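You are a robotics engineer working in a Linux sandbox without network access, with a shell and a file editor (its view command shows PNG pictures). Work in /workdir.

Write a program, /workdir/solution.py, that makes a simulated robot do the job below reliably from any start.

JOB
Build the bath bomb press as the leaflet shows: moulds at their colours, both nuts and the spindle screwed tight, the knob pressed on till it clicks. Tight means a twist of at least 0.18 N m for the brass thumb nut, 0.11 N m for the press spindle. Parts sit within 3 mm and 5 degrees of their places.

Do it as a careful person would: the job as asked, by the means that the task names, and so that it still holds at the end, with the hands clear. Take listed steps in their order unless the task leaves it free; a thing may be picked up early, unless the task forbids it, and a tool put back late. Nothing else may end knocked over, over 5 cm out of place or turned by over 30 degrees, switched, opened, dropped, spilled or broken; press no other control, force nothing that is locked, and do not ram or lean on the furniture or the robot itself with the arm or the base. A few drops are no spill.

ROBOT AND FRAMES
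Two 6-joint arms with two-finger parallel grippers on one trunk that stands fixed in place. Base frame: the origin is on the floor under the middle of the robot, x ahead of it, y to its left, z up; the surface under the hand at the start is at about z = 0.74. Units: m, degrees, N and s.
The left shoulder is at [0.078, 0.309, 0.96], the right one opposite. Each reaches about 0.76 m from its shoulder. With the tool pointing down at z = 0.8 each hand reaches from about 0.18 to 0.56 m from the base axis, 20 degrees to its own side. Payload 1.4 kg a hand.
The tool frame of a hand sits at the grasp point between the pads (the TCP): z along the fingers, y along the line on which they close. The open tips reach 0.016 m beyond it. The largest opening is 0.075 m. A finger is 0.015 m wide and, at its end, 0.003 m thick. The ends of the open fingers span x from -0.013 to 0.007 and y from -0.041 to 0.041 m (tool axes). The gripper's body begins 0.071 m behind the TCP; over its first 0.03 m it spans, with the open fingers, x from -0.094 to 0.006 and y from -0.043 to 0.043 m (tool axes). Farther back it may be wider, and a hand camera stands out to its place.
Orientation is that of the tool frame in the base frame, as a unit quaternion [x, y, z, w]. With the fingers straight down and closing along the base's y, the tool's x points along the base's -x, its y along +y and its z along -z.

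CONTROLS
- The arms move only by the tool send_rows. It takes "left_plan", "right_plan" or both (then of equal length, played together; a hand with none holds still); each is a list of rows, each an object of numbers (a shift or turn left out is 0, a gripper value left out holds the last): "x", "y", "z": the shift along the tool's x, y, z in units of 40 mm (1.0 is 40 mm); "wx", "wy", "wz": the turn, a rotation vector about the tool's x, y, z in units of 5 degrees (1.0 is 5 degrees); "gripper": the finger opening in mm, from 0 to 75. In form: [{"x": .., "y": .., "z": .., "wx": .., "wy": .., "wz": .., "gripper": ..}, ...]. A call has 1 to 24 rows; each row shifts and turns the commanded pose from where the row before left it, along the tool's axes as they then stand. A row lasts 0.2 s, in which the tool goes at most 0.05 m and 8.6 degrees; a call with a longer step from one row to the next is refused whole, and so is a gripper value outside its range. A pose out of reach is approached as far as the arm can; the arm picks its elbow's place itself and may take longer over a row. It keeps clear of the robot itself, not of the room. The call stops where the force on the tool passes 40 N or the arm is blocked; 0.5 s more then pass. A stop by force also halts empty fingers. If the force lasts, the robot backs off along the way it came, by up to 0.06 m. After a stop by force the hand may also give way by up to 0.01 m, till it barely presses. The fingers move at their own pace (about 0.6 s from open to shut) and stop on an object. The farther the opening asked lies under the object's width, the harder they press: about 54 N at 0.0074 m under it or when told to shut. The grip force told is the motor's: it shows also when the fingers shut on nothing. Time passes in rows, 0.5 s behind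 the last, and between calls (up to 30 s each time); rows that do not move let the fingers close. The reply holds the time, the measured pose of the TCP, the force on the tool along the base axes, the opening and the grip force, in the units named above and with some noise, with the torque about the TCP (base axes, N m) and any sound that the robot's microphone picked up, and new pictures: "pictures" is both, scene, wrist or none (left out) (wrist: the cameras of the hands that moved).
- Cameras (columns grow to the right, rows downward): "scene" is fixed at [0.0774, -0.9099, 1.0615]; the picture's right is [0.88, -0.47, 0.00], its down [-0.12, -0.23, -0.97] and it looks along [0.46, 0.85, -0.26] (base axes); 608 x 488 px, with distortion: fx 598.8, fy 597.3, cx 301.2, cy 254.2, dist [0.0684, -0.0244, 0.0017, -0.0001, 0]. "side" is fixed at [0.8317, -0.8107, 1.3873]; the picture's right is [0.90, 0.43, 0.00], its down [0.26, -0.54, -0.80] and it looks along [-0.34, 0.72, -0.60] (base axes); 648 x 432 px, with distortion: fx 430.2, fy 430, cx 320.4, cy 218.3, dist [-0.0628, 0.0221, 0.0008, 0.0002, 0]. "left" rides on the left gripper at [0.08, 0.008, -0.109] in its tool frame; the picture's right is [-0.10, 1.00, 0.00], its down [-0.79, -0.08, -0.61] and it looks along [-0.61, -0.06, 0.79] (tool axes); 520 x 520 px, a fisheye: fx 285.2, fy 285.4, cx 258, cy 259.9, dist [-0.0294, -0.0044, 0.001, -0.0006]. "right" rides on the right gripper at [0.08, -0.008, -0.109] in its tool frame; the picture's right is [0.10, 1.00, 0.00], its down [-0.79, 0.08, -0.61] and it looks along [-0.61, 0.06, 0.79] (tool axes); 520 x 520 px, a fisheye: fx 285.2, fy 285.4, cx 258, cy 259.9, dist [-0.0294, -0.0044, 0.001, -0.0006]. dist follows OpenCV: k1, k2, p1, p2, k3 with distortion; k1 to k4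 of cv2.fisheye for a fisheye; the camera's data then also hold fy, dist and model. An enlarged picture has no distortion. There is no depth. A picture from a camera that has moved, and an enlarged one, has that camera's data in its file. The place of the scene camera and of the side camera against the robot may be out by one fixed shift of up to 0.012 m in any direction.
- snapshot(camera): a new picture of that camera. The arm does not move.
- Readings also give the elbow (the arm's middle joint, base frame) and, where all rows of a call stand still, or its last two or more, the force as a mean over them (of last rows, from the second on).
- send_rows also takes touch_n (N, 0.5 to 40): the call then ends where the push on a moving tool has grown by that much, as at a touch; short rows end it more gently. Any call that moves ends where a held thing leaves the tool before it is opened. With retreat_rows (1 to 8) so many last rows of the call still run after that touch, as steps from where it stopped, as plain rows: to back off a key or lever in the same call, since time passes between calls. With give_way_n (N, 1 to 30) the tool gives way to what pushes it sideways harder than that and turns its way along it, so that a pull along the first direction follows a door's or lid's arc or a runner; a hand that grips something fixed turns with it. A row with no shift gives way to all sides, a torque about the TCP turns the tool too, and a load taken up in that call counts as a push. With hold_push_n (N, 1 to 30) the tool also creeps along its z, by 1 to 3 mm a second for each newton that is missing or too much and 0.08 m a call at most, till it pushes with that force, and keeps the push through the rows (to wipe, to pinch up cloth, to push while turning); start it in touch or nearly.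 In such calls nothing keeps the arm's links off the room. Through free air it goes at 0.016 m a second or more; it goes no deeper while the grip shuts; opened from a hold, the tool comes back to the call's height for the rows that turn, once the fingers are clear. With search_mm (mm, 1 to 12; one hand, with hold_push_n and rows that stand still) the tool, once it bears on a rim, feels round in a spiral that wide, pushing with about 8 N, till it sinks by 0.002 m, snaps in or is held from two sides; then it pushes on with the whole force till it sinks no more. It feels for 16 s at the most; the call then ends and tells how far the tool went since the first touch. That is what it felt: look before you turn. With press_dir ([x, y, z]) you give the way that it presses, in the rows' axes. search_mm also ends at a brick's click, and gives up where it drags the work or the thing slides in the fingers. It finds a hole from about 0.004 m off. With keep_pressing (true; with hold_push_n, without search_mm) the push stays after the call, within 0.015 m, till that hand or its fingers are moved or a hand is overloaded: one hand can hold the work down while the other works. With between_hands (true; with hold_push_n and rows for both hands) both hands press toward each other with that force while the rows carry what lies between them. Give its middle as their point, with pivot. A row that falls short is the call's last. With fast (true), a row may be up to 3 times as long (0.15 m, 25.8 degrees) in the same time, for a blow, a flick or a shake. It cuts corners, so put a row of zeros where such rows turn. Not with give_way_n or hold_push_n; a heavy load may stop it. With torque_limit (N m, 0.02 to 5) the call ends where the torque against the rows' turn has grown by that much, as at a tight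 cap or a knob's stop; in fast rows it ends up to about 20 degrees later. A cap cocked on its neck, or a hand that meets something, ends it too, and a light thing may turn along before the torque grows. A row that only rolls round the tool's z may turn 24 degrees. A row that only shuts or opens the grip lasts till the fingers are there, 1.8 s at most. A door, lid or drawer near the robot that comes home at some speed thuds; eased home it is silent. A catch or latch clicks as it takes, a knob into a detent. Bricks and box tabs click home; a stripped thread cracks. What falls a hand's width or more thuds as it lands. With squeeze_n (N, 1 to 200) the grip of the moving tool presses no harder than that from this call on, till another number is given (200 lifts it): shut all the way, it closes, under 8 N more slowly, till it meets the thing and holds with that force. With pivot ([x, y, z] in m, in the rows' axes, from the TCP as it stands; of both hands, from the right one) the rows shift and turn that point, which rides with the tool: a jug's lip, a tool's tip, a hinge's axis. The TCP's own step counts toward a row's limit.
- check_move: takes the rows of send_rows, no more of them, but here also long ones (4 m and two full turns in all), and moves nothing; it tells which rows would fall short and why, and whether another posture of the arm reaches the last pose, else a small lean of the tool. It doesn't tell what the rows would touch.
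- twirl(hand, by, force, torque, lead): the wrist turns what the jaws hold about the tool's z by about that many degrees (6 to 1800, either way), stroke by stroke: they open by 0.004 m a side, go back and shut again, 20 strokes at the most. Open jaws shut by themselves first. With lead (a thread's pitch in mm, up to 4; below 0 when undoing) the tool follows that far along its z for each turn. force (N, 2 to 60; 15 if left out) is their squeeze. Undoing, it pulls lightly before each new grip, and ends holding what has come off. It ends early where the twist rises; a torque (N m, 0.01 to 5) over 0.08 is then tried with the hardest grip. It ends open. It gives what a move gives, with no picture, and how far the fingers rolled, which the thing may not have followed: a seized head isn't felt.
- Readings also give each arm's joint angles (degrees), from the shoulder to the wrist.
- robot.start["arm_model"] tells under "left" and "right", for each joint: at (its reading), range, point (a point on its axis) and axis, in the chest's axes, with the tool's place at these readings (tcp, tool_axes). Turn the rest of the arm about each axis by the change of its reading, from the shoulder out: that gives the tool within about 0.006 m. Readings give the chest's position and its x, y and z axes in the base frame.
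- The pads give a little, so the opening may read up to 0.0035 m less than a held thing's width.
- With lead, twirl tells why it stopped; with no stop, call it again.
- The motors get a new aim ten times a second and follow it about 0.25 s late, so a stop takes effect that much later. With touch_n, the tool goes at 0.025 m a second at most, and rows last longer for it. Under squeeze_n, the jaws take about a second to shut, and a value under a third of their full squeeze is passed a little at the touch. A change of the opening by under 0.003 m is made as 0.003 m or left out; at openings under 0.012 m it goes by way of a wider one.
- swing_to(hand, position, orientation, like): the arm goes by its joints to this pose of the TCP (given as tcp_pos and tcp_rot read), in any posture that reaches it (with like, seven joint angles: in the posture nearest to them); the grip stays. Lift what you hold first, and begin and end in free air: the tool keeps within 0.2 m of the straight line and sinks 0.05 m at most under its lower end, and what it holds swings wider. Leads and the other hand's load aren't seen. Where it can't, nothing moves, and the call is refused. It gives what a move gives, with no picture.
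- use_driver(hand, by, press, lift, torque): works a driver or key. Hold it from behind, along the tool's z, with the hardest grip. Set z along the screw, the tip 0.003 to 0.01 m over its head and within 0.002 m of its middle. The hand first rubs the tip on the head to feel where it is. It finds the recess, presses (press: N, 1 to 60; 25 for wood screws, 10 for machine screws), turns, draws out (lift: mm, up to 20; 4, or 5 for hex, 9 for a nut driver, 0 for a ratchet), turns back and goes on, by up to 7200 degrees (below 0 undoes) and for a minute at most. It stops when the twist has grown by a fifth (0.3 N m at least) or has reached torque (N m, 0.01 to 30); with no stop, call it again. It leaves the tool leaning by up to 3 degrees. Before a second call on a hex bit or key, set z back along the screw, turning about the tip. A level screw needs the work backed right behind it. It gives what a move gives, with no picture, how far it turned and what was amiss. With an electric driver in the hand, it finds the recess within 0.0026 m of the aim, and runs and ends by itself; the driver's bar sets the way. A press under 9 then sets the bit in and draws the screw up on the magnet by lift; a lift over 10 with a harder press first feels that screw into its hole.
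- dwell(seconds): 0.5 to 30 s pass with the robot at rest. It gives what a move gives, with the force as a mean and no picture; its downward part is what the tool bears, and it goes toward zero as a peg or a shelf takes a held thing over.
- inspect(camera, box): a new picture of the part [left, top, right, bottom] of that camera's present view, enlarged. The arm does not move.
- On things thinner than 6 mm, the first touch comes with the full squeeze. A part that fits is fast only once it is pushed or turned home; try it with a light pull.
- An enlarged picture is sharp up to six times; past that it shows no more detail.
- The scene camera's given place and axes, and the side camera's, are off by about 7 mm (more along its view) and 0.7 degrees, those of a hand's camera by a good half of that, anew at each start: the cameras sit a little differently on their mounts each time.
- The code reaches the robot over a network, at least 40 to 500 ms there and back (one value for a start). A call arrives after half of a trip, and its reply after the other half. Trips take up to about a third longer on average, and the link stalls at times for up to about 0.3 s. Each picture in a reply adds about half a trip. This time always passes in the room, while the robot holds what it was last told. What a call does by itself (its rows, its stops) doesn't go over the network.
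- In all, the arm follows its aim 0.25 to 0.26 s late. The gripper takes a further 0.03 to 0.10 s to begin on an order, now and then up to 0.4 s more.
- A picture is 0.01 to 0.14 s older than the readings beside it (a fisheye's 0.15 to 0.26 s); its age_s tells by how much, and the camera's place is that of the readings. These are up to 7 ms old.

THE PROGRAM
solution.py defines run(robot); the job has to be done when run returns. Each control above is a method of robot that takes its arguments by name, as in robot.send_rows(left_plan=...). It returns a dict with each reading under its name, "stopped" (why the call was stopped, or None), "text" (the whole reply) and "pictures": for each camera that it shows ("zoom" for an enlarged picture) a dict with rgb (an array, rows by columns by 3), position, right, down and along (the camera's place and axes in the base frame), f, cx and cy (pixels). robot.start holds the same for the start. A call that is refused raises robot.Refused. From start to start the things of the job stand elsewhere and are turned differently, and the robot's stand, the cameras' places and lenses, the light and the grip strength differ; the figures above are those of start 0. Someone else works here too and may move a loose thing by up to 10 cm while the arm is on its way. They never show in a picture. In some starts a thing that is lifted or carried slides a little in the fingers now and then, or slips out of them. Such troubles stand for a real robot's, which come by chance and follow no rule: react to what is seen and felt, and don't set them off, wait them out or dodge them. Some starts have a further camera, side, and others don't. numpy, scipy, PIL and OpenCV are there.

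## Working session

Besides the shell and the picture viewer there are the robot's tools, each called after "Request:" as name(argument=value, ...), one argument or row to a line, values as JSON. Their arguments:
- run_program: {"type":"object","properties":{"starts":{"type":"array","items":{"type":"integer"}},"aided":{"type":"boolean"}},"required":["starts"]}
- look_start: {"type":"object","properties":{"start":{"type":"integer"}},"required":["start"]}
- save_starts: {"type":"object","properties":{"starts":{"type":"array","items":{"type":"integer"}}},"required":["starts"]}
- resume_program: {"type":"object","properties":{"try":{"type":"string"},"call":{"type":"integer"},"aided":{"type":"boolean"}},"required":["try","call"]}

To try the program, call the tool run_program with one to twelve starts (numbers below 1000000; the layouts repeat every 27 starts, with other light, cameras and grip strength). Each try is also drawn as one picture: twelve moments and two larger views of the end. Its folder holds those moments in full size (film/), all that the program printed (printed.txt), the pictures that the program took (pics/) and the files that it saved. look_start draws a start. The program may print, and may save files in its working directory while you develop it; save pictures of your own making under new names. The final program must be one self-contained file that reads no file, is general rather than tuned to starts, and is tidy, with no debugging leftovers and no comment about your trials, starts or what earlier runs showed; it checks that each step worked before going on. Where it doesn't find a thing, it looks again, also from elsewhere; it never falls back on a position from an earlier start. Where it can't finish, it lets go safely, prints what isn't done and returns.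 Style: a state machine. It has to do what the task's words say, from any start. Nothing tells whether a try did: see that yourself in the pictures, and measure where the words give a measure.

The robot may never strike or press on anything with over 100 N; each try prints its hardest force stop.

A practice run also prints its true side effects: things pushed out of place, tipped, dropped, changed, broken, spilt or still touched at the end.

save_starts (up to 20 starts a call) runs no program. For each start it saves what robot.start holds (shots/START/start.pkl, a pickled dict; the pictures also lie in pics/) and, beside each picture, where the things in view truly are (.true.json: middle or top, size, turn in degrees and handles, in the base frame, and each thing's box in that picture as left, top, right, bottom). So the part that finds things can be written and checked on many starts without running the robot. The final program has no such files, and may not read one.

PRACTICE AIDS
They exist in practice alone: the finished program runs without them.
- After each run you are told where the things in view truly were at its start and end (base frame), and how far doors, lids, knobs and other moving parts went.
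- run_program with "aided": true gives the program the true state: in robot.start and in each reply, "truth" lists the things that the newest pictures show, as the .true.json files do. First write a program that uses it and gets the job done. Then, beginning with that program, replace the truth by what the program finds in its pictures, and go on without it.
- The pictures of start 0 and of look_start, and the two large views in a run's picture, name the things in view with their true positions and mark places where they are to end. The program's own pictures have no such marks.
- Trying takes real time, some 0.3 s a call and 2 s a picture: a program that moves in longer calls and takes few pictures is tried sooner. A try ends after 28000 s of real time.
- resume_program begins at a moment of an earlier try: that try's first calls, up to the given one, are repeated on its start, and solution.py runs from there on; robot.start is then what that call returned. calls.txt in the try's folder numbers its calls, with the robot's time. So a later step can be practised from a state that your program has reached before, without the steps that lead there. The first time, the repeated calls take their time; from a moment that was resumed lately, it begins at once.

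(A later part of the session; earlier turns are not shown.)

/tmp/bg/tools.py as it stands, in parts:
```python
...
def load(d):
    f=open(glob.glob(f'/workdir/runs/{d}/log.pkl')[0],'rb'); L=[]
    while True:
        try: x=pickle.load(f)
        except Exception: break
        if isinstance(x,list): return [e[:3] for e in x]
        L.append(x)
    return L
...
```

```bash
cd /workdir && sed -n 305,328p src/p7_job.py; cat src/p5_plan.py
```

```text
        return self.choose

    # ---- taking a part

    def elbow_room(self):
        room = Room(self.world, self.part, *self.arms)
        return room.margin(self.part.pose() @ self.hold.tool, hand_shape(self.hold.opening()))

    def grasp(self):
        """Closes in on the part, look by look; plans anew if it turns out to lie less free than was thought."""
        arm, part, hold, room = self.arm, self.part, self.hold, self.elbow_room()
        self.watched, self.eyes = dict.fromkeys([part, *self.known(self.step.tray)], NUDGE), [arm]
        self.park(self.other(arm))
        self.travel(arm, backed(part.pose() @ hold.tool, APPROACH), hold.opening())
        short = np.inf
        for attempt in range(7):
            if not self.watch():
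                raise Trouble(f'the {part.name} is not where it was')
            tool = part.pose() @ hold.tool
            miss = to_twist(inverse(tool) @ arm.pose())
            note('  at grasp', miss / spread(1, 1))  # dev
            stalled, short = max(short - 0.8 * MM, 1.3 * MM) < -miss[2], -miss[2]
            if (abs(miss[:3]) < np.array([3.5, 3.5, 5] if stalled else [1.7, 1.7, 1.3]) * (1 + 0.1 * attempt) * MM).all():
                break


# ---------------------------------------------------------------- planning

FAR = 30 * MM
APPROACH = 50 * MM
TIPS = 15.5 * MM
# Where the pads may take a round part: their height on it, how far ahead of the TCP, and its width there.
GRIPS = {'lower': [(21, 5.5, 43.8), (2.5, 10.5, 54)], 'upper': [(30.5, 10.5, 54), (9, 5.5, 43.8)],
         'sleeve': [(41, 4.5, 54.8)], 'tube': [(56.5, 9, 21)], 'nut': [(10.5, 11.5, 29)],
         'spindle': [(46, 9.5, 28), (49, 9.5, 28)], 'knob': [(17, 9.5, 55)]}


class Trouble(Exception):
    """Something has not gone as planned."""


class Room:
    """What a hand must keep clear of: the table, and the things and hands that are not left out."""

    def __init__(self, world, *left_out):
        placed = [(thing.pose(), thing.shape) for thing in world.things
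                  if thing not in left_out and thing.parent not in set(left_out) & set(world.arms)]
        placed += [(arm.pose(), BERTH) for arm in world.arms if arm not in left_out]
        clouds = [carry(place, shape.cloud) for place, shape in placed]
        self.solids = [(inverse(place), shape) for place, shape in placed]
        self.cloud = np.vstack([np.zeros((0, 3)), *clouds])
        self.low = np.reshape([cloud.min(0) for cloud in clouds], (-1, 3)) - FAR
        self.high = np.reshape([cloud.max(0) for cloud in clouds], (-1, 3)) + FAR

    def gaps(self, place, shape, floor=TABLE):
        """Points on or near a shape at this place, and how much room there is at each."""
        own = carry(place, shape.cloud)
        gaps = np.minimum(own[:, 2] - floor, FAR)
        for k in np.flatnonzero(((own.max(0) > self.low) & (own.min(0) < self.high)).all(1)):
            near = ((own > self.low[k]) & (own < self.high[k])).all(1)
            local, other = self.solids[k]
            gaps[near] = np.minimum(gaps[near], other.gap(carry(local, own[near])))
        others = self.cloud[((self.cloud > own.min(0) - FAR) & (self.cloud < own.max(0) + FAR)).all(1)]
        return np.vstack([own, others]), np.append(gaps, shape.gap(carry(inverse(place), others)))

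    def clear(self, place, shape):
        """Whether a part at this place would lie on the bare table, well away from all else."""
        return self.gaps(shift(-5 * MM * Z) @ place, shape, floor=-1)[1].min() > 25 * MM

    def headway(self, place, shape):
        """How far to lift a part, so that it comes free though the arm sags."""
        rises = (rise for rise in np.arange(15, 135, 5) * MM if self.gaps(shift(rise * Z) @ place, shape)[1].min() > 6 * MM)
        return next(rises, 15 * MM) + 30 * MM * shape.mass

    def margin(self, tool, hand):
        """The hand's room, as a multiple of how far each part of it may stray."""
        points, gaps = self.gaps(tool, hand)
        return (gaps / straying(points - tool[:3, 3])).min()

    def gap(self, arm, q, opening):
        """The least room round the hand and its load."""
        tool = arm.pose(q)
        movers = [(tool, hand_shape(opening))] + ([(tool @ arm.held.local, arm.held.shape)] if arm.held else [])
        return min(self.gaps(*mover)[1].min() for mover in movers)


def straying(levers):
    return 2.5 * MM + 0.05 * np.minimum(norm(levers), 0.12)


def backed(tool, distance):
    return tool @ shift(-distance * Z)


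def outward(arm, place):
    """The heading from an arm's shoulder to a place, in that place's frame."""
    return bearing(place[:3, :3].T @ (place[:3, 3] - arm.points[0]))


def drawn_in(arm, tool, q):
    """The joints for a pose that is drawn toward the shoulder as far as needed; q if none will do."""
    inward = unit((arm.points[0] - tool[:3, 3]) * (1, 1, 0))
    tries = (arm.solve(shift(pull * inward) @ tool, q) for pull in np.arange(0, 0.25, 0.01))
    return next((found for found in tries if found is not None), q)


def raised(arm, q, height):
    tool = arm.pose(q)
    return q if tool[2, 3] >= height else drawn_in(arm, shift((height - tool[2, 3]) * Z) @ tool, q)


def between(arm, a, b, share):
    """The joints part of the way from a to b, with the tool's height and tilt changed in proportion."""
    q = a + share * (b - a)
    tool, mean = arm.pose(q), (1 - share) * arm.pose(a)[2] + share * arm.pose(b)[2]
    righted = tool @ pose(turn(np.cross(unit(mean[:3]), tool[2, :3])))
    return drawn_in(arm, shift((mean[3] - tool[2, 3]) * Z) @ righted, q)


def route(room, arm, goal, opening):
    """A way to the goal that is as low as leaves enough room."""
    ends = np.array([room.gap(arm, q, opening) - 2 * MM for q in (arm.q, goal)])
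    best = -np.inf, None
    for height in (0, 0.82, 0.86, 0.9, 0.94, 0.97, 1.0, 1.04):
        corners, way, spare = [arm.q, raised(arm, arm.q, height), raised(arm, goal, height), goal], [], 0
        for leg, (a, b) in enumerate(itertools.pairwise(corners)):
            length = arm.spaced([a, b], np.zeros(1))[1]
            for share in np.linspace(0, 1, 2 + int(length / (20 * MM)))[1:-1]:
                way.append(between(arm, a, b, share))
                need = (ends[0], min(ends + 0.3 * length * np.array([share, 1 - share])) if not height else FAR, ends[1])
                spare = min(spare, room.gap(arm, way[-1], opening) - min(need[leg], 22 * MM))
            way.append(b)
        if spare > best[0] + 2 * MM:
            best = spare, way
        if spare == 0:
            break
    note('  route', arm.side, round(max(arm.pose(q)[2, 3] for q in best[1]), 3), round(best[0] / MM, 1))  # dev
    return best[1]


def vantages(world, arm, point, nearest):
    """Tool poses that give a hand's camera a free view of a point from above, each from a new side."""
    room, camera, choices, eyes = Room(world, arm), arm.camera.local, [], []
    solids = [(local, hand_shape(40 * MM) if shape is BERTH else shape) for local, shape in room.solids]
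    screens = [(local, shape) for local, shape in solids if shape.gap(carry(local, point[None]))[0] > 3 * MM]
    for distance, heading, tilt, across, down in itertools.product(
            nearest + np.array([0, 0.04, 0.09, 0.15]), range(-90, 91, 30), (-15, 0, 15, 30), (-0.5, 0, 0.5), (-0.7, -0.3)):
        axes = aimed(outward(arm, shift(point)) + heading * DEG, tilt * DEG)
        ray = axes @ camera[:3, :3] @ unit(np.array([across, down, 1]))
        cost = distance + 0.2 * (1 + ray[2]) + 0.02 * norm([across, down]) + 1e-4 * abs(heading)
        choices.append((cost, point - distance * ray, axes))
    for _, eye, axes in sorted(choices, key=FIRST):
        tool = pose(axes, eye - axes @ camera[:3, 3])
        q = None if any(norm(eye - other) < 0.4 * nearest for other in eyes) else arm.solve(tool)
        if q is not None and arm.ease(q) > 4 * DEG and room.gap(arm, q, 75 * MM) > 25 * MM and not any(
                shape.hides(carry(local, point[None]), carry(local, eye), 2 * MM)[0] for local, shape in screens):
            eyes.append(eye)
            yield tool


@dataclass(eq=False)
class Hold:
    """A way to hold a part: the tool's pose in the part's frame, and the part's width between the pads.

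    The fingers come to it wider by spare. Only a square hold will do to fit the part.
    """
    tool: np.ndarray
    width: float
    cost: float = 0.0
    square: bool = True
    spare: float = 12 * MM

    def opening(self):
        return min(self.width + self.spare, 75 * MM)


def gripping(height, ahead, tilt):
    return shift(height * MM * Z) @ pose(aimed(0, tilt * DEG)) @ shift(-ahead * MM * Z)


def round_holds(name):
    shape, most = SHAPES[name], 90 if SHAPES[name].reversible else 180
    for rank, (height, ahead, width) in enumerate(next(GRIPS[word] for word in name.split() if word in GRIPS)):
        hand = hand_shape((width + 3) * MM)
        for tilt, short in itertools.product(range(most, -most - 1, -5), (0, 3)):
            tool = gripping(height, ahead + short, tilt)
            if min(shape.gap(carry(tool, hand.cloud)).min(), hand.gap(carry(inverse(tool), shape.cloud)).min()) > 0:
                yield Hold(tool, width * MM, 0.01 * abs(tilt) + 0.1 * short + 0.3 * rank, name != 'nut' or not tilt)


def slab_holds(name):
    """Holds across a slab, by its width or by its thickness; bite is how far the tips pass its edge."""
    shape = SHAPES[name]
    wide, _, thick = np.ptp(shape.cloud, axis=0)
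    middle = itertools.product([0], range(-30, 21, 10), range(-40, 41, 5), (13, 9, 7, 5))
    aside = itertools.product((-32, -18, 18, 32), (-30, -10, 10), range(-40, 41, 5), (11, 7, 5))
    for (side, width, height), (along, tilt, lean, bite) in itertools.product(
            ((0, wide, thick), (90, thick, wide)), itertools.chain(middle, aside)):
        depth, sine, cosine = min(height / 2, 7 * MM), abs(np.sin(lean * DEG)), np.cos(lean * DEG)
        frame = shift(shape.middle) @ pose(turn(side * DEG * Y)) @ shift((0, along * MM, height / 2 - depth))
        reach = width / 2 * sine - depth * cosine + bite * MM - TIPS
        cost = 0.01 * abs(tilt + 8) + 0.02 * (abs(lean) + abs(along)) + 0.2 * abs(9 - bite) + 0.005 * side
        yield Hold(frame @ pose(aimed(-90 * DEG, tilt * DEG, lean * DEG)) @ shift(reach * Z), width, cost,
                   not (side or lean or along), 12 * MM + max(width * (cosine - 1) + 2 * depth * sine, 0))


@lru_cache
def holds_of(name):
    """The ways to hold a part, cheapest first."""
    return sorted((round_holds if SHAPES[name].round else slab_holds)(name), key=lambda hold: hold.cost)


def flips_of(shape):
    return [pose(), shift(shape.middle) @ pose(turn(np.pi * Y)) @ shift(-shape.middle)][:1 + shape.reversible]


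def turns_of(shape, place):
    """The turns of a part about its axis that make no odds to it; a round part's first one leaves its y level."""
    if shape.round:
        return [yawed(bearing(place[2]) + angle * DEG) for angle in range(0, 360, 15)]
    return [pose(), yawed(np.pi)]


def best_turn(room, arm, place, hold, rise, turns, roll=0.0, insist=0.07, least=0.2):
    """The turn of a hold about a part's axis that leaves most room to come, and to go straight up by rise.

    Gives its worth and the turn, which is None if none is worth least. It prefers the wrist near roll.
    """
    hand, choices, best = hand_shape(hold.opening()), [], (-np.inf, -1.0, None)
    for spin in turns:
        tool = place @ spin @ hold.tool
        if tool[2, 2] < -0.3 and carry(tool, hand.cloud)[:, 2].min() > TABLE + 3 * MM * least:
            column, q, worth = [tool, backed(tool, APPROACH), shift(rise * Z) @ tool], None, 2.5
            for each in column:
                q = arm.solve(each, q)
                if q is None:
                    break
                worth = min(worth, (arm.ease(q) / DEG - 3) / 4)
            else:
                choices.append((insist * abs(arm.roll(q) - roll), worth, column, spin))
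    for penalty, worth, column, spin in sorted(choices, key=lambda choice: choice[0] - choice[1]):
        for each in column:
            if worth > max(least, best[0] + penalty):
                worth = min(worth, room.margin(each, hand))
        if worth > max(least, best[0] + penalty):
            best = worth - penalty, worth, spin
    return best[1:]


def releases(name, hold, fall=12 * MM):
    """For each firm stance the best way to let a part go into it, if need be tipped or from a small height.

    Gives the cost, and the part's pose over the origin as it is let go and at rest.
    """
    shape, hand = SHAPES[name], hand_shape(hold.opening()).cloud
    level = yawed(np.pi / 2 - bearing(hold.tool[:, 1])) if shape.round else pose()
    for rest, feet in stances(name):
        tippings, ways = np.arctan2(feet, carry(rest, shape.centre)[2]), []
        for side, share, spin in itertools.product((0, 1), (0, 0.25, 0.5, 0.75), (level, yawed(np.pi) @ level)):
            tipped = shift(feet[side] * X) @ pose(turn(share * tippings[side] * Y)) @ shift(-feet[side] * X) @ rest @ spin
            tool = tipped @ hold.tool
            drop = max((0.8 * straying(hand) - carry(tool, hand)[:, 2]).max(), 0)
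            if drop < fall and tool[2, 2] < -0.3 and abs(tippings).min() > 9 * DEG:
                ways.append((2 * (1 - rest[2, 2]) + share + 0.1 * drop / MM, shift(drop * Z) @ tipped, rest @ spin))
        if ways:
            yield min(ways, key=FIRST)


@dataclass
class Pick:
    """A hand and its hold on a part, which is first flipped and then spun."""
    worth: float
    arm: Arm
    hold: Hold
    flip: np.ndarray = None
    spin: np.ndarray = None


class Planner:
    """Works out which hand should take a part, how, and whether by way of a spot on the table."""

    def __init__(self, world, part, seat, rise):
        self.arms, self.part, self.shape, self.seat, self.rise = world.arms, part, part.shape, seat, rise
        self.room = Room(world, part, *world.arms)
        self.at_seat = lru_cache(None)(self.worth_at_seat)

    def worth_at_seat(self, arm, hold):
        """A nut needs room for a whole stroke."""
        if not hold.square:
            return -1
        needs = [turns_of(self.shape, self.seat)]
        if self.part.name == 'nut':
            needs = [[yawed(outward(arm, self.seat) + angle * DEG)] for angle in (-90, 0, 90)]
        return min(best_turn(self.room, arm, self.seat, hold, self.rise, turns)[0] for turns in needs)

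    def picks(self, place, rise, **wishes):
        for hold, arm, flip in itertools.product(holds_of(self.part.name), self.arms, flips_of(self.shape)):
            worth, spin = best_turn(self.room, arm, place @ flip, hold, rise, turns_of(self.shape, place @ flip), **wishes)
            if spin is not None:
                cramped = 2 * max(0.7 - worth, 0) * self.shape.round
                yield Pick(min(worth, 1.5) - hold.cost - cramped, arm, hold, flip, spin)

    def plan(self, **wishes):
        """The best pick, and whether it serves to put the part straight on its seat."""
        place, picks, best = self.part.pose(), [], (-np.inf, None)
        for least in 0.2, -0.5:
            for pick in self.picks(place, self.room.headway(place, self.shape), least=least, **wishes):
                if 1.5 - pick.hold.cost < best[0] + 0.01:
                    break
                picks.append(pick)
                there = self.at_seat(pick.arm, pick.hold)
                if there > 0.6:
                    best = max(best, (min(pick.worth, there - pick.hold.cost), pick), key=FIRST)
            if picks:
                return (best[1], True) if best[1] else (self.staging(picks)[0], False)
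        raise Trouble(f'the {self.part.name} is out of reach')

    @cached_property
    def free_spots(self):
        spots = grid(np.arange(0.26, 0.56, 0.02), np.arange(-0.5, 0.31 - self.shape.radius, 0.02), [TABLE])
        return spots[[self.room.clear(shift(spot), self.shape) for spot in spots]]

    def spots(self, giver):
        """Some free spots within easy reach of this hand and of one that can fit the part."""
        spots = self.free_spots
        strains = {arm: abs(norm((spots - arm.points[0])[:, :2]) - 0.36) for arm in self.arms}
        takers = [arm for arm in self.arms if any(self.at_seat(arm, hold) > 0.6 for hold in holds_of(self.part.name)[:4])]
        costs = np.maximum(strains[giver], np.min([strains[arm] for arm in takers or self.arms], 0))
        costs += 0.3 * norm(spots - self.seat[:3, 3])
        return spots[peaks(spots, 1 / (0.1 + costs), 50 * MM, 6, 0)] if len(spots) else spots

    def handy(self, place):
        """Whether a part could be taken from this pose to its seat, or to a more upright stance."""
        return any(self.at_seat(pick.arm, pick.hold) > 0.6
                   or any(rest[2, 2] > place[2, 2] + 0.3 for _, _, rest in releases(self.part.name, pick.hold))
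                   for pick in self.picks(place, 20 * MM, least=0.8))

    def staging(self, picks):
        """The pick by which to set the part down where it is handier, with its poses as it is let go and at rest."""
        yaws = [yawed(angle * DEG) for angle in range(0, 360, 30 if self.shape.round else 180)]
        for fussy, fall in (True, 12 * MM), (False, 60 * MM):
            options = [(cost - pick.worth, pick, tipped, rest)
                       for pick in picks for cost, tipped, rest in releases(self.part.name, pick.hold, fall)]
            for _, pick, tipped, rest in sorted(options, key=FIRST)[:40]:
                hold = replace(pick.hold, tool=tipped @ pick.hold.tool)
                for spot in self.spots(pick.arm):
                    untried = yaws
                    for _ in range(1 if rest[2, 2] > 0.99 else 4):
                        _, yaw = best_turn(self.room, pick.arm, shift(spot), hold, 30 * MM, untried, least=0.5)
                        if yaw is not None and (not fussy or self.handy(shift(spot) @ yaw @ rest)):
                            return pick, shift(spot) @ yaw @ tipped, shift(spot) @ yaw @ rest
                        untried = [] if yaw is None else [other for other in untried if other is not yaw]
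        raise Trouble(f'there is nowhere to set down the {self.part.name}')
```

```bash
cd /workdir && cat src/p2_parts.py src/p8_run.py src/dev.py src/p0_head.py
```

```text
# ---------------------------------------------------------------- the kit

TABLE = 0.740
POCKETS = {'teal': -78, 'yellow': 0, 'pink': 78}
POST = 137.0
SPINDLE_STAND = np.array([39.6, -65, 4])


def base_shape():
    shape = Shape(0.35, deck=0)
    shape.box(-53.3, 42.7, -160, 160, -16.6, 0)
    for colour, y in POCKETS.items():
        shape.ring(28.3, 0, y=y)
        shape.rectangle(-50.3, -34.3, y - 22, y + 22, 0)
        shape.paint(colour, grid((-46.3, -38.3), (y - 15, y - 5, y + 5, y + 15), [0]))
    for y in (-POST, POST):
        shape.tube(5.9, 0, 97.4, y=y)
        shape.tube(3.9, 97.4, 120, y=y)
        shape.ring(5.9, 97.4, y=y)
        shape.ring(3.4, 120, y=y)
    return shape


def lower_shape(colour):
    shape = Shape(0.04, round=True)
    shape.tube(27, 0, 5, outlined=False)
    shape.tube(21.9, 5, 30)
    shape.rings((27, 0), (27, 5), (21.9, 30))
    shape.band(colour, (16, 30), (23.9, 5), (22, 18), (20, 0))
    return shape


def upper_shape(colour):
    shape = Shape(0.05, round=True, deck=35.3)
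    shape.tube(21.9, 0, 25.8)
    shape.tube(27, 25.8, 35.3)
    shape.rings((21.9, 0), (27, 25.8), (27, 35.3))
    shape.band(colour, (23, 35.3), (22.9, 10), (16, 0))
    return shape


def pipe_shape(colour, radius, bore, height):
    shape = Shape(0.03, round=True, reversible=True)
    shape.tube(radius, 0, height, bore=bore)
    shape.rings((radius, 0), (radius, height), (bore, height), (bore, -0.1))
    shape.band(colour, ((radius + bore) / 2, height), (radius + 0.1, 0.4 * height), (radius + 0.1, 0.8 * height))
    return shape


def nut_shape():
    shape = Shape(0.06, round=True, sure=0.44)
    shape.tube(9, 0, 5.3, outlined=False)
    shape.tube(14.5, 5.3, 14)
    shape.tube(14.2, 14, 15, outlined=False)
    shape.rings((14.5, 5.3), (14.2, 15), (4.2, 15), (9, 0), (4.2, 0))
    shape.band('brass', (10, 15), (14.6, 10), (11.7, 5.3))
    return shape


def slab_shape(colour, half, height, holes):
    shape = Shape(0.36, reversible=True, deck=height, slide=20, sure=0.65)
    shape.span = POST * MM
    shape.box(-half, half, -155, 155, 0, height, outlined=False)
    for z, side in itertools.product((0, height), (1, -1)):
        shape.line((side * half, -155, z), (side * half, 155, z), spacing=12)
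        shape.line((-half, side * 155, z), (half, side * 155, z), spacing=4)
    for x, y in itertools.product((-half, half), (-155, 155)):
        shape.line((x, y, 0), (x, y, height), spacing=4)
    along = (-149, -110, -70, -25, 25, 70, 110, 149)
    for z, (y, radius) in itertools.product((0, height), holes):
        shape.ring(radius, z, y=y)
    shape.paint(colour, grid((-0.6 * half, 0.6 * half), along, (0, height)))
    shape.paint(colour, grid((-half, half), along, [height / 2]))
    return shape


def spindle_shape():
    shape = Shape(0.1, round=True, sure=0.42)
    shape.centre = 35 * MM * Z
    shape.tube(4.6, 0, 23)
    shape.tube(5.6, 23, 35, outlined=False)
    shape.tube(14, 35, 51)
    shape.tube(4, 51, 61)
    shape.rings((4.6, 0), (14, 35), (14, 51), (4, 61))
    shape.band('mirror', (14.1, 43))
    shape.band('steel', (9, 51))
    return shape


def knob_shape():
    shape = Shape(0.03, round=True, smooth=True)
    shape.tube(12, 0, 10.5)
    shape.tube(23.4, 10.5, 24, outlined=False)
    angles = np.linspace(0, 2 * np.pi, 37)
    lobes = 25.75 + 1.85 * np.cos(6 * angles)
    for z, way in (23, 1), (11.5, -1):
        shape.line(*np.column_stack([lobes * np.cos(angles), way * lobes * np.sin(angles), np.full(37, z)]))
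    shape.line(*circle(12, 0)[np.arange(12, -1, -1) % 12])
    shape.band('black', (17, 24), (19, 10.5), (23.9, 17))
    shape.cloud = np.vstack([shape.cloud, circle(27.2, 10.5, count=18) * MM, circle(27.2, 24, count=18) * MM])
    return shape


def tray_shape(colour, x, y, **traits):
    shape = Shape(**traits)
    shape.box(-x, x, -y, y, 0, 3.5, outlined=False)
    for side in (1, -1):
        shape.box(side * x, side * (x - 2.7), -y, y, 0, 10, outlined=False)
        shape.box(-x, x, side * y, side * (y - 2.7), 0, 10, outlined=False)
        for inset, z in (0, 0.3), (0, 10), (2.7, 10):
            shape.line((side * (x - inset), 14 - y, z), (side * (x - inset), y - 14, z), spacing=14)
            shape.line((14 - x, side * (y - inset), z), (x - 14, side * (y - inset), z), spacing=14 * x / y)
    shape.paint(colour, grid(np.linspace(10 - x, x - 10, 4), np.linspace(10 - y, y - 10, 6), [4]))
    return shape


def cream_tray_shape():
    shape = tray_shape('cream', 85.5, 110.3)
    shape.box(21.6, 57.6, -83, -47, 4, 43.5)
    shape.ring(6.5, 43.5, 39.6, -65)
    for y in (10, 70):
        shape.tube(4, 4, 19.4, 39, y)
        shape.ring(4, 19.4, 39, y)
    return shape


def blue_tray_shape():
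    shape = tray_shape('blue', 59.5, 172.7, deck=15, slide=30)
    for y in (-90, 90):
        shape.box(-55.5, 55.5, y - 4, y + 4, 4, 15.5, outlined=False)
        shape.rectangle(-55.5, 55.5, y - 4, y + 4, 16)
    return shape


@lru_cache(200)
def hand_shape(opening, with_camera=True):
    shape = Shape()
    for side in (1, -1):
        def finger(*corners):
            return (np.array(corners) + (0, opening / MM / 2, 0)) * (1, side, 1)
        shape.line(*finger((7.06, 2.62, 14.82), (7.07, 7.39, -12.33), (7.2, 20.79, -44.88)), spacing=3)
        shape.line(*finger((6.02, 0.02, 15.44), (-6.44, -0.42, 13.21), (-53.08, 1.99, -40.99)), spacing=6)
        waist = [(7, 0, -12), (7, 7.4, -12), (-29, 0, -12), (-29, 7.4, -12)]
        shape.hull(finger(*grid([7], (0, 3), [15.5]), *grid([-7], (0, 3), [13.2]), *waist))
        shape.hull(finger(*grid((7, -60), (0, 21), [-45]), *grid((7, -80), (0, 26), [-60]), *waist))
    shape.box(-94, 7, -63, 63, -71, -58, outlined=False)
    shape.box(-94, 7, -46, 46, -105, -71, outlined=False)
    shape.tube(36, -240, -105, x=-44, outlined=False)
    if with_camera:
        shape.hull([(x, y, z) for x, z in ((105, -122), (90, -103), (71, -118), (86, -137)) for y in (-21, 21)])
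        shape.box(-15, 80, -14, 14, -126, -114, outlined=False)
    return shape


def berth_shape():
    """The room round a hand that the robot keeps the other one out of."""
    shape = Shape()
    shape.box(-57, 35, -73, 73, -30, 43, outlined=False)
    shape.box(-122, 35, -91, 91, -133, -30, outlined=False)
    shape.box(-15, 135, -51, 51, -167, -72, outlined=False)
    shape.tube(64, -240, -133, x=-44, outlined=False)
    return shape


BERTH = berth_shape()
SHAPES = {'black tray': tray_shape('black', 129.5, 129.5), 'cream tray': cream_tray_shape(),
          'blue tray': blue_tray_shape(), 'base': base_shape(),
          **{colour + ' lower mould': lower_shape(colour) for colour in POCKETS},
          **{colour + ' upper mould': upper_shape(colour) for colour in POCKETS},
          'sleeve': pipe_shape('white', 27.4, 23.9, 52), 'tube': pipe_shape('black', 10.5, 6.6, 63),
          'plate': slab_shape('steel', 22, 10, [(-POST, 6.7), (POST, 6.7)]),
          'bar': slab_shape('red', 15, 14, [(-POST, 4.6), (0, 6.3), (POST, 4.6)]),
          'nut': nut_shape(), 'spindle': spindle_shape(), 'knob': knob_shape()}


@lru_cache
def stances(name):
    """The ways a part may rest with its centre over the origin, upright first, each with its two feet along x."""
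    shape, found = SHAPES[name], []
    out = norm(shape.cloud[:, :2]) if shape.round else shape.cloud[:, 0]
    hull = ConvexHull(np.column_stack([np.append(out, -out), np.tile(shape.cloud[:, 2], 2)]).round(5))
    for (across, up, height), ends in zip(hull.equations, hull.points[hull.simplices]):
        rest = pose(turn(np.arctan2(across, -up) * Y), (0, 0, -height))
        rest[:2, 3] -= carry(rest, shape.centre)[:2]
        feet = np.sort(carry(rest, np.insert(ends, 1, 0, axis=1))[:, 0])
        mirrored = across < -0.01 or shape.reversible and up > 0.99
        if feet[1] - feet[0] > 7.9 * MM and max(feet[0], -feet[1]) < 0.8 * MM and not mirrored:
            found.append((rest, feet))
    return sorted(found, key=lambda stance: -stance[0][2, 2])


def resting_poses(name, upset):
    """The poses over the origin in which to look for a thing: as it is laid out, or any way at all."""
    shape = SHAPES[name]
    spins = [yawed(angle * DEG) for angle in ((0, 20, 40) if shape.smooth else (0,))]
    if not upset and shape.round:
        return [shift((4 if name == 'spindle' else 2) * MM * Z) @ spin for spin in spins]
    if not upset:
        rests = [pose()]
        if shape.mass:
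            (flat, _), (edge, _) = stances(name)[:2]
            rests = [shift(lift * MM * Z) @ rest for lift, rest in ((15, flat), (2, flat), (2, edge))]
        return [yawed(yaw * DEG) @ rest for rest in rests for yaw in range(-8, 9, 4)]
    yaws = np.arange(0, 180 if shape.reversible else 360, 12 if shape.round else 4) * DEG
    return [shift(2 * MM * Z) @ yawed(yaw) @ rest @ spin for rest, _ in stances(name) for spin in spins
            for yaw in ((0,) if shape.round and abs(rest[2, 2]) > 0.99 else yaws)]


def run(robot):
    job = Job(robot)
    state = job.survey
    while state:
        try:
            state = state()
        except (Trouble, np.linalg.LinAlgError) as trouble:
            print(f'Trouble with the {job.step.name}: {trouble}')
            state = job.recover


import pickle, os, time, sys, traceback
np.set_printoptions(precision=2, suppress=True, linewidth=200)
class Rec:
    def __init__(s, robot):
        s.r = robot; s.start = robot.start; s.Refused = robot.Refused; s.f = open('log.pkl', 'wb'); s.put(('start', {}, robot.start)); s.n = 0; s.clock = 0
    def put(s, x): pickle.dump(x, s.f); s.f.flush()
    def __getattr__(s, n):
        def f(**k):
            j = s.__dict__.get('job'); key = j and j.arm.side + '_plan'
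            if j and j.arm.held and s.state in ('bring', 'set_down') and len(k.get(key, ())) > 7:
                w = next((w for w in DROP if w in j.step.name and DROP[w]), None)
                if w:
                    share = DROP[w].pop(0)
                    if share is not None:
                        rows = [dict(r) for r in k[key][:max(3, int(share * len(k[key])))]]; rows[-2]['gripper'] = 75; note('DROP', share)
                        r = s.r.send_rows(**{key: rows}); s.put((n, {key: rows}, r)); s.n += 1
                        r = s.r.send_rows(**{key: [{'gripper': 0}]}); r = dict(r, stopped='the held thing left the tool'); s.put((n, {}, r)); s.n += 1; return r
            r = getattr(s.r, n)(**k); s.put((n, k, r)); s.n += 1; s.clock = r.get('clock', s.clock); return r
        return f
REC = None
def note(*a):
    with open('notes.txt', 'a') if REC else open(os.dup(1), 'w') as f: print('%4d %4.0f' % (REC.n, REC.clock) if REC else '', *a, file=f)
def shown(rig, v):
    W = rig.world; sc = 1.5
    note('    look', v.arm.side[0], ' '.join('%s:%.2f' % (t.name[:1] + t.name[-11:-8] if ' m' in t.name else t.name[:5], t.fit.merit()) for t in W.things if t.fit and (t.fit.merit() < 0.5 and len(t.fit.pixels) > 40 and 'tray' not in t.name or t in rig.watched or t is v.arm.held)))
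    if not REC: return
    im = cv2.resize(v.rgb, None, fx=sc, fy=sc, interpolation=cv2.INTER_CUBIC); im = (255 * np.clip(im / np.percentile(im, 99), 0, 1) ** 0.8).astype('uint8'); cam = v.arm.camera.pose()
    for t in W.things:
        T = inverse(cam) @ t.pose(); e = visible(v, t.shape, T, v.screens + W.screens(cam, t))[0]
        for u in v.project(carry(T, e[:, :3])): cv2.circle(im, tuple(int(x) for x in ((u + 0.5) * sc - 0.5) * 16), 12, (0, 255, 0) if t.seen() else (255, 0, 0), -1, cv2.LINE_AA, 4)
    os.makedirs('ov', exist_ok=True); cv2.imwrite('ov/%04d.jpg' % REC.n, im[..., ::-1])
class Un(pickle.Unpickler):
    def find_class(s, m, n): return globals()[n] if n in globals() and not m.startswith(('numpy', 'scipy')) else super().find_class(m, n)
class Pk(pickle.Pickler):
    def reducer_override(s, o):
        if isinstance(o, type) and globals().get(o.__name__) is o and not o.__module__.startswith(('numpy', 'scipy')): return eval, (repr(o.__name__),)
        return NotImplemented
def dump(x):
    seen_ = {}
    def go(o):
        if id(o) in seen_: return seen_[id(o)]
        if isinstance(o, Shape): return ('@shape', next((k for k in SHAPES if SHAPES[k] is o), None))
        if isinstance(o, (list, tuple, set)): return type(o)(go(e) for e in o)
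        if isinstance(o, dict): return ['@dict'] + [(go(k), go(v)) for k, v in o.items()]
        if globals().get(type(o).__name__) is type(o) and hasattr(o, '__dict__'):
            d = seen_[id(o)] = {'@': type(o).__name__}
            d.update({k: go(v) for k, v in o.__dict__.items() if k != 'robot'}); return d
        return o
    return go(x)
def undump(x):
    seen_ = {}
    def go(o):
        if isinstance(o, tuple) and len(o) == 2 and isinstance(o[0], str) and o[0] == '@shape': return SHAPES.get(o[1])
        if isinstance(o, list) and o and isinstance(o[0], str) and o[0] == '@dict': return {go(k): go(v) for k, v in o[1:]}
        if isinstance(o, (list, tuple)): return type(o)(go(e) for e in o)
        if isinstance(o, dict):
            if id(o) not in seen_:
                r = seen_[id(o)] = object.__new__(globals()[o['@']]); r.__dict__.update({k: go(v) for k, v in o.items() if k != '@'})
            return seen_[id(o)]
        return o
    return go(x)
def checkpoint(job, state):
    note('==', state.__name__, job.step.name if job.step else '', job.arm.side if job.arm else '')
    if REC:
        os.makedirs('st', exist_ok=True); os.path.exists('st/%04d.pkl' % REC.n) or pickle.dump((state.__name__, dump(job)), open('st/%04d.pkl' % REC.n, 'wb'))
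def restore(path):
    name, d = pickle.load(open(path, 'rb')); job = undump(d); return job, getattr(job, name)
def run(robot):
    global REC
    REC = Rec(robot)
    if RESUME and robot.start.get('clock', 0) > 1:
        job, state = restore(RESUME); job.robot = REC; [setattr(a.hand,'shape',hand_shape(a.opening)) for a in job.arms]; REC.n = int(RESUME[-8:-4]); [setattr(a, 'short', b.short) for a, b in zip(job.steps, leaflet())]
    else:
        job = Job(REC); state = job.survey
    REC.job = job; t0 = time.time(); said = []
    try:
        while state:
            checkpoint(job, state); REC.state = state.__name__
            try:
                state = state()
            except Trouble as trouble:
                note('TROUBLE', trouble); said.append('%d %s: %s' % (REC.n, job.step.name, str(trouble)[-45:])); state = job.recover
    except Exception:
        note(traceback.format_exc()); print(traceback.format_exc()[-300:])
    print('%.0f s real, %.0f s;' % (time.time() - t0, REC.clock), '; '.join(said[:12]))
DROP = {}
SKIP = ()
def skipped(step): return any(s in step.name for s in SKIP)
"""Builds the bath bomb press with two arms, guided by the hand cameras.

One Kalman filter holds the errors of both arms and the poses of all things; it is fed by
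fitting the things' outlines to the pictures. A state machine takes the leaflet's steps in
order, checks each one and repeats what has failed. Lengths are metres, angles radians.
"""
import contextlib
import itertools
from dataclasses import dataclass, replace
from functools import cached_property, lru_cache
from operator import itemgetter

import cv2
import numpy as np
from scipy.spatial import ConvexHull
from scipy.spatial.transform import Rotation

MM = 0.001
DEG = np.pi / 180
X, Y, Z = np.eye(3)
FIRST = itemgetter(0)
```

```bash
cd /workdir && ls shots | tr '\n' ' '; ls runs | tr '\n' ' '; ls shots/1 shots/1/pics 2>/dev/null; ls runs/029_start109 runs/030*; cat t60.py
```

```text
0 1 10 11 12 13 14 15 16 17 18 19 2 20 21 22 23 24 25 26 3 4 5 6 7 8 9 003_start0 004_start0 005_start0 005_start13 006_start0 006_start1 006_start2 006_start3 006_start4 007_start0 008_start0 009_start27 009_start28 009_start29 009_start32 009_start33 009_start36 009_start41 009_start43 009_start46 009_start49 009_start51 009_start52 010_start16 010_start2 010_start5 010_start6 011_start16 011_start5 012_start0 012_start16 012_start5 012_start6 013_start0 014_start0 015_start0 016_start0 017_start0 018_start0 019_start0 020_start27 020_start29 020_start36 020_start51 021_start0 022_start27 022_start28 022_start29 022_start51 023_start55 023_start56 023_start68 023_start73 024_start68 025_start41 025_start56 026_start41 027_start41 028_start100 028_start82 028_start83 028_start95 029_start109 029_start117 029_start127 029_start132 030_start109 shots/1:
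pics
start.pkl

shots/1/pics:
000_left.json
000_left.png
000_left.true.json
000_right.json
000_right.png
000_right.true.json
000_scene.json
000_scene.png
000_scene.true.json
000_side.json
000_side.png
000_side.true.json
runs/029_start109:
calls.txt
film
film.png
log.pkl
notes.txt
ov
pics
printed.txt
solution.py
st

runs/030_start109:
calls.txt
film
film.png
log.pkl
notes.txt
ov
pics
printed.txt
solution.py
st
from rp import *
import sys,time
for a in sys.argv[1:]:
    run,n=a.rsplit(':',1); J,state=at(run,int(n)); lib.note=lambda *a:None
    state=go(J,state,lambda J,s:s.__name__=="plan"); t0=time.time()
    P=J.planner(); place=J.part.pose()
    try: pick,direct=P.plan()
    except Trouble as e: print(a,e); continue
    tool=place@pick.flip@pick.spin@pick.hold.tool
    print(a,(place[:3,3]/MM).round(),direct,pick.arm.side,round(pick.worth,2),pick.hold.cost,(pick.hold.tool[:3,3]/MM).round(1),pick.hold.tool[:3,2],tool[:3,2],(pick.arm.solve(tool)/DEG).round(),[round(P.room.margin(t,hand_shape(pick.hold.opening())),2) for t in (tool,backed(tool,0.025),backed(tool,0.05),shift(0.02*Z)@tool)],round(time.time()-t0))
```

```bash
cd /workdir && ./py - <<'E'
import json,glob
for s in (0,1,2):
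    f=glob.glob(f'shots/{s}/pics/*side*.true.json') or glob.glob(f'shots/{s}/pics/*scene*.true.json')
    d=json.load(open(f[0]))
    things=d if isinstance(d,list) else d.get('things',d)
    for t in things:
        n=t.get('name') if isinstance(t,dict) else t
        if any(w in str(n) for w in ('bar','blue','plate')): print(s,t if isinstance(t,dict) else (t,things[t]))
E
```

```text
0 {'name': 'wide press plate', 'centre': [0.59, -0.07, 0.761], 'size': [0.31, 0.044, 0.01], 'yaw': -90.0, 'tilt': 0, 'foot_top_z': [0.756, 0.766], 'box': [328, 200, 394, 286]}
0 {'name': 'red head bar', 'centre': [0.657, -0.07, 0.763], 'size': [0.31, 0.03, 0.014], 'yaw': -90.0, 'tilt': 0, 'foot_top_z': [0.756, 0.77], 'box': [362, 206, 417, 296]}
1 {'name': 'wide press plate', 'centre': [0.59, -0.12, 0.761], 'size': [0.31, 0.044, 0.01], 'yaw': -90.0, 'tilt': 0, 'foot_top_z': [0.756, 0.766], 'box': [343, 167, 403, 259]}
1 {'name': 'red head bar', 'centre': [0.696, -0.164, 0.755], 'size': [0.31, 0.03, 0.014], 'yaw': -90.0, 'tilt': 90, 'foot_top_z': [0.74, 0.77], 'box': [379, 166, 442, 258]}
2 {'name': 'wide press plate', 'centre': [0.59, -0.07, 0.761], 'size': [0.31, 0.044, 0.01], 'yaw': -90.0, 'tilt': 0, 'foot_top_z': [0.756, 0.766], 'box': [280, 165, 352, 264]}
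2 {'name': 'red head bar', 'centre': [0.668, -0.147, 0.762], 'size': [0.31, 0.03, 0.014], 'yaw': -86.0, 'tilt': 4, 'foot_top_z': [0.744, 0.781], 'box': [272, 134, 329, 230]}
```

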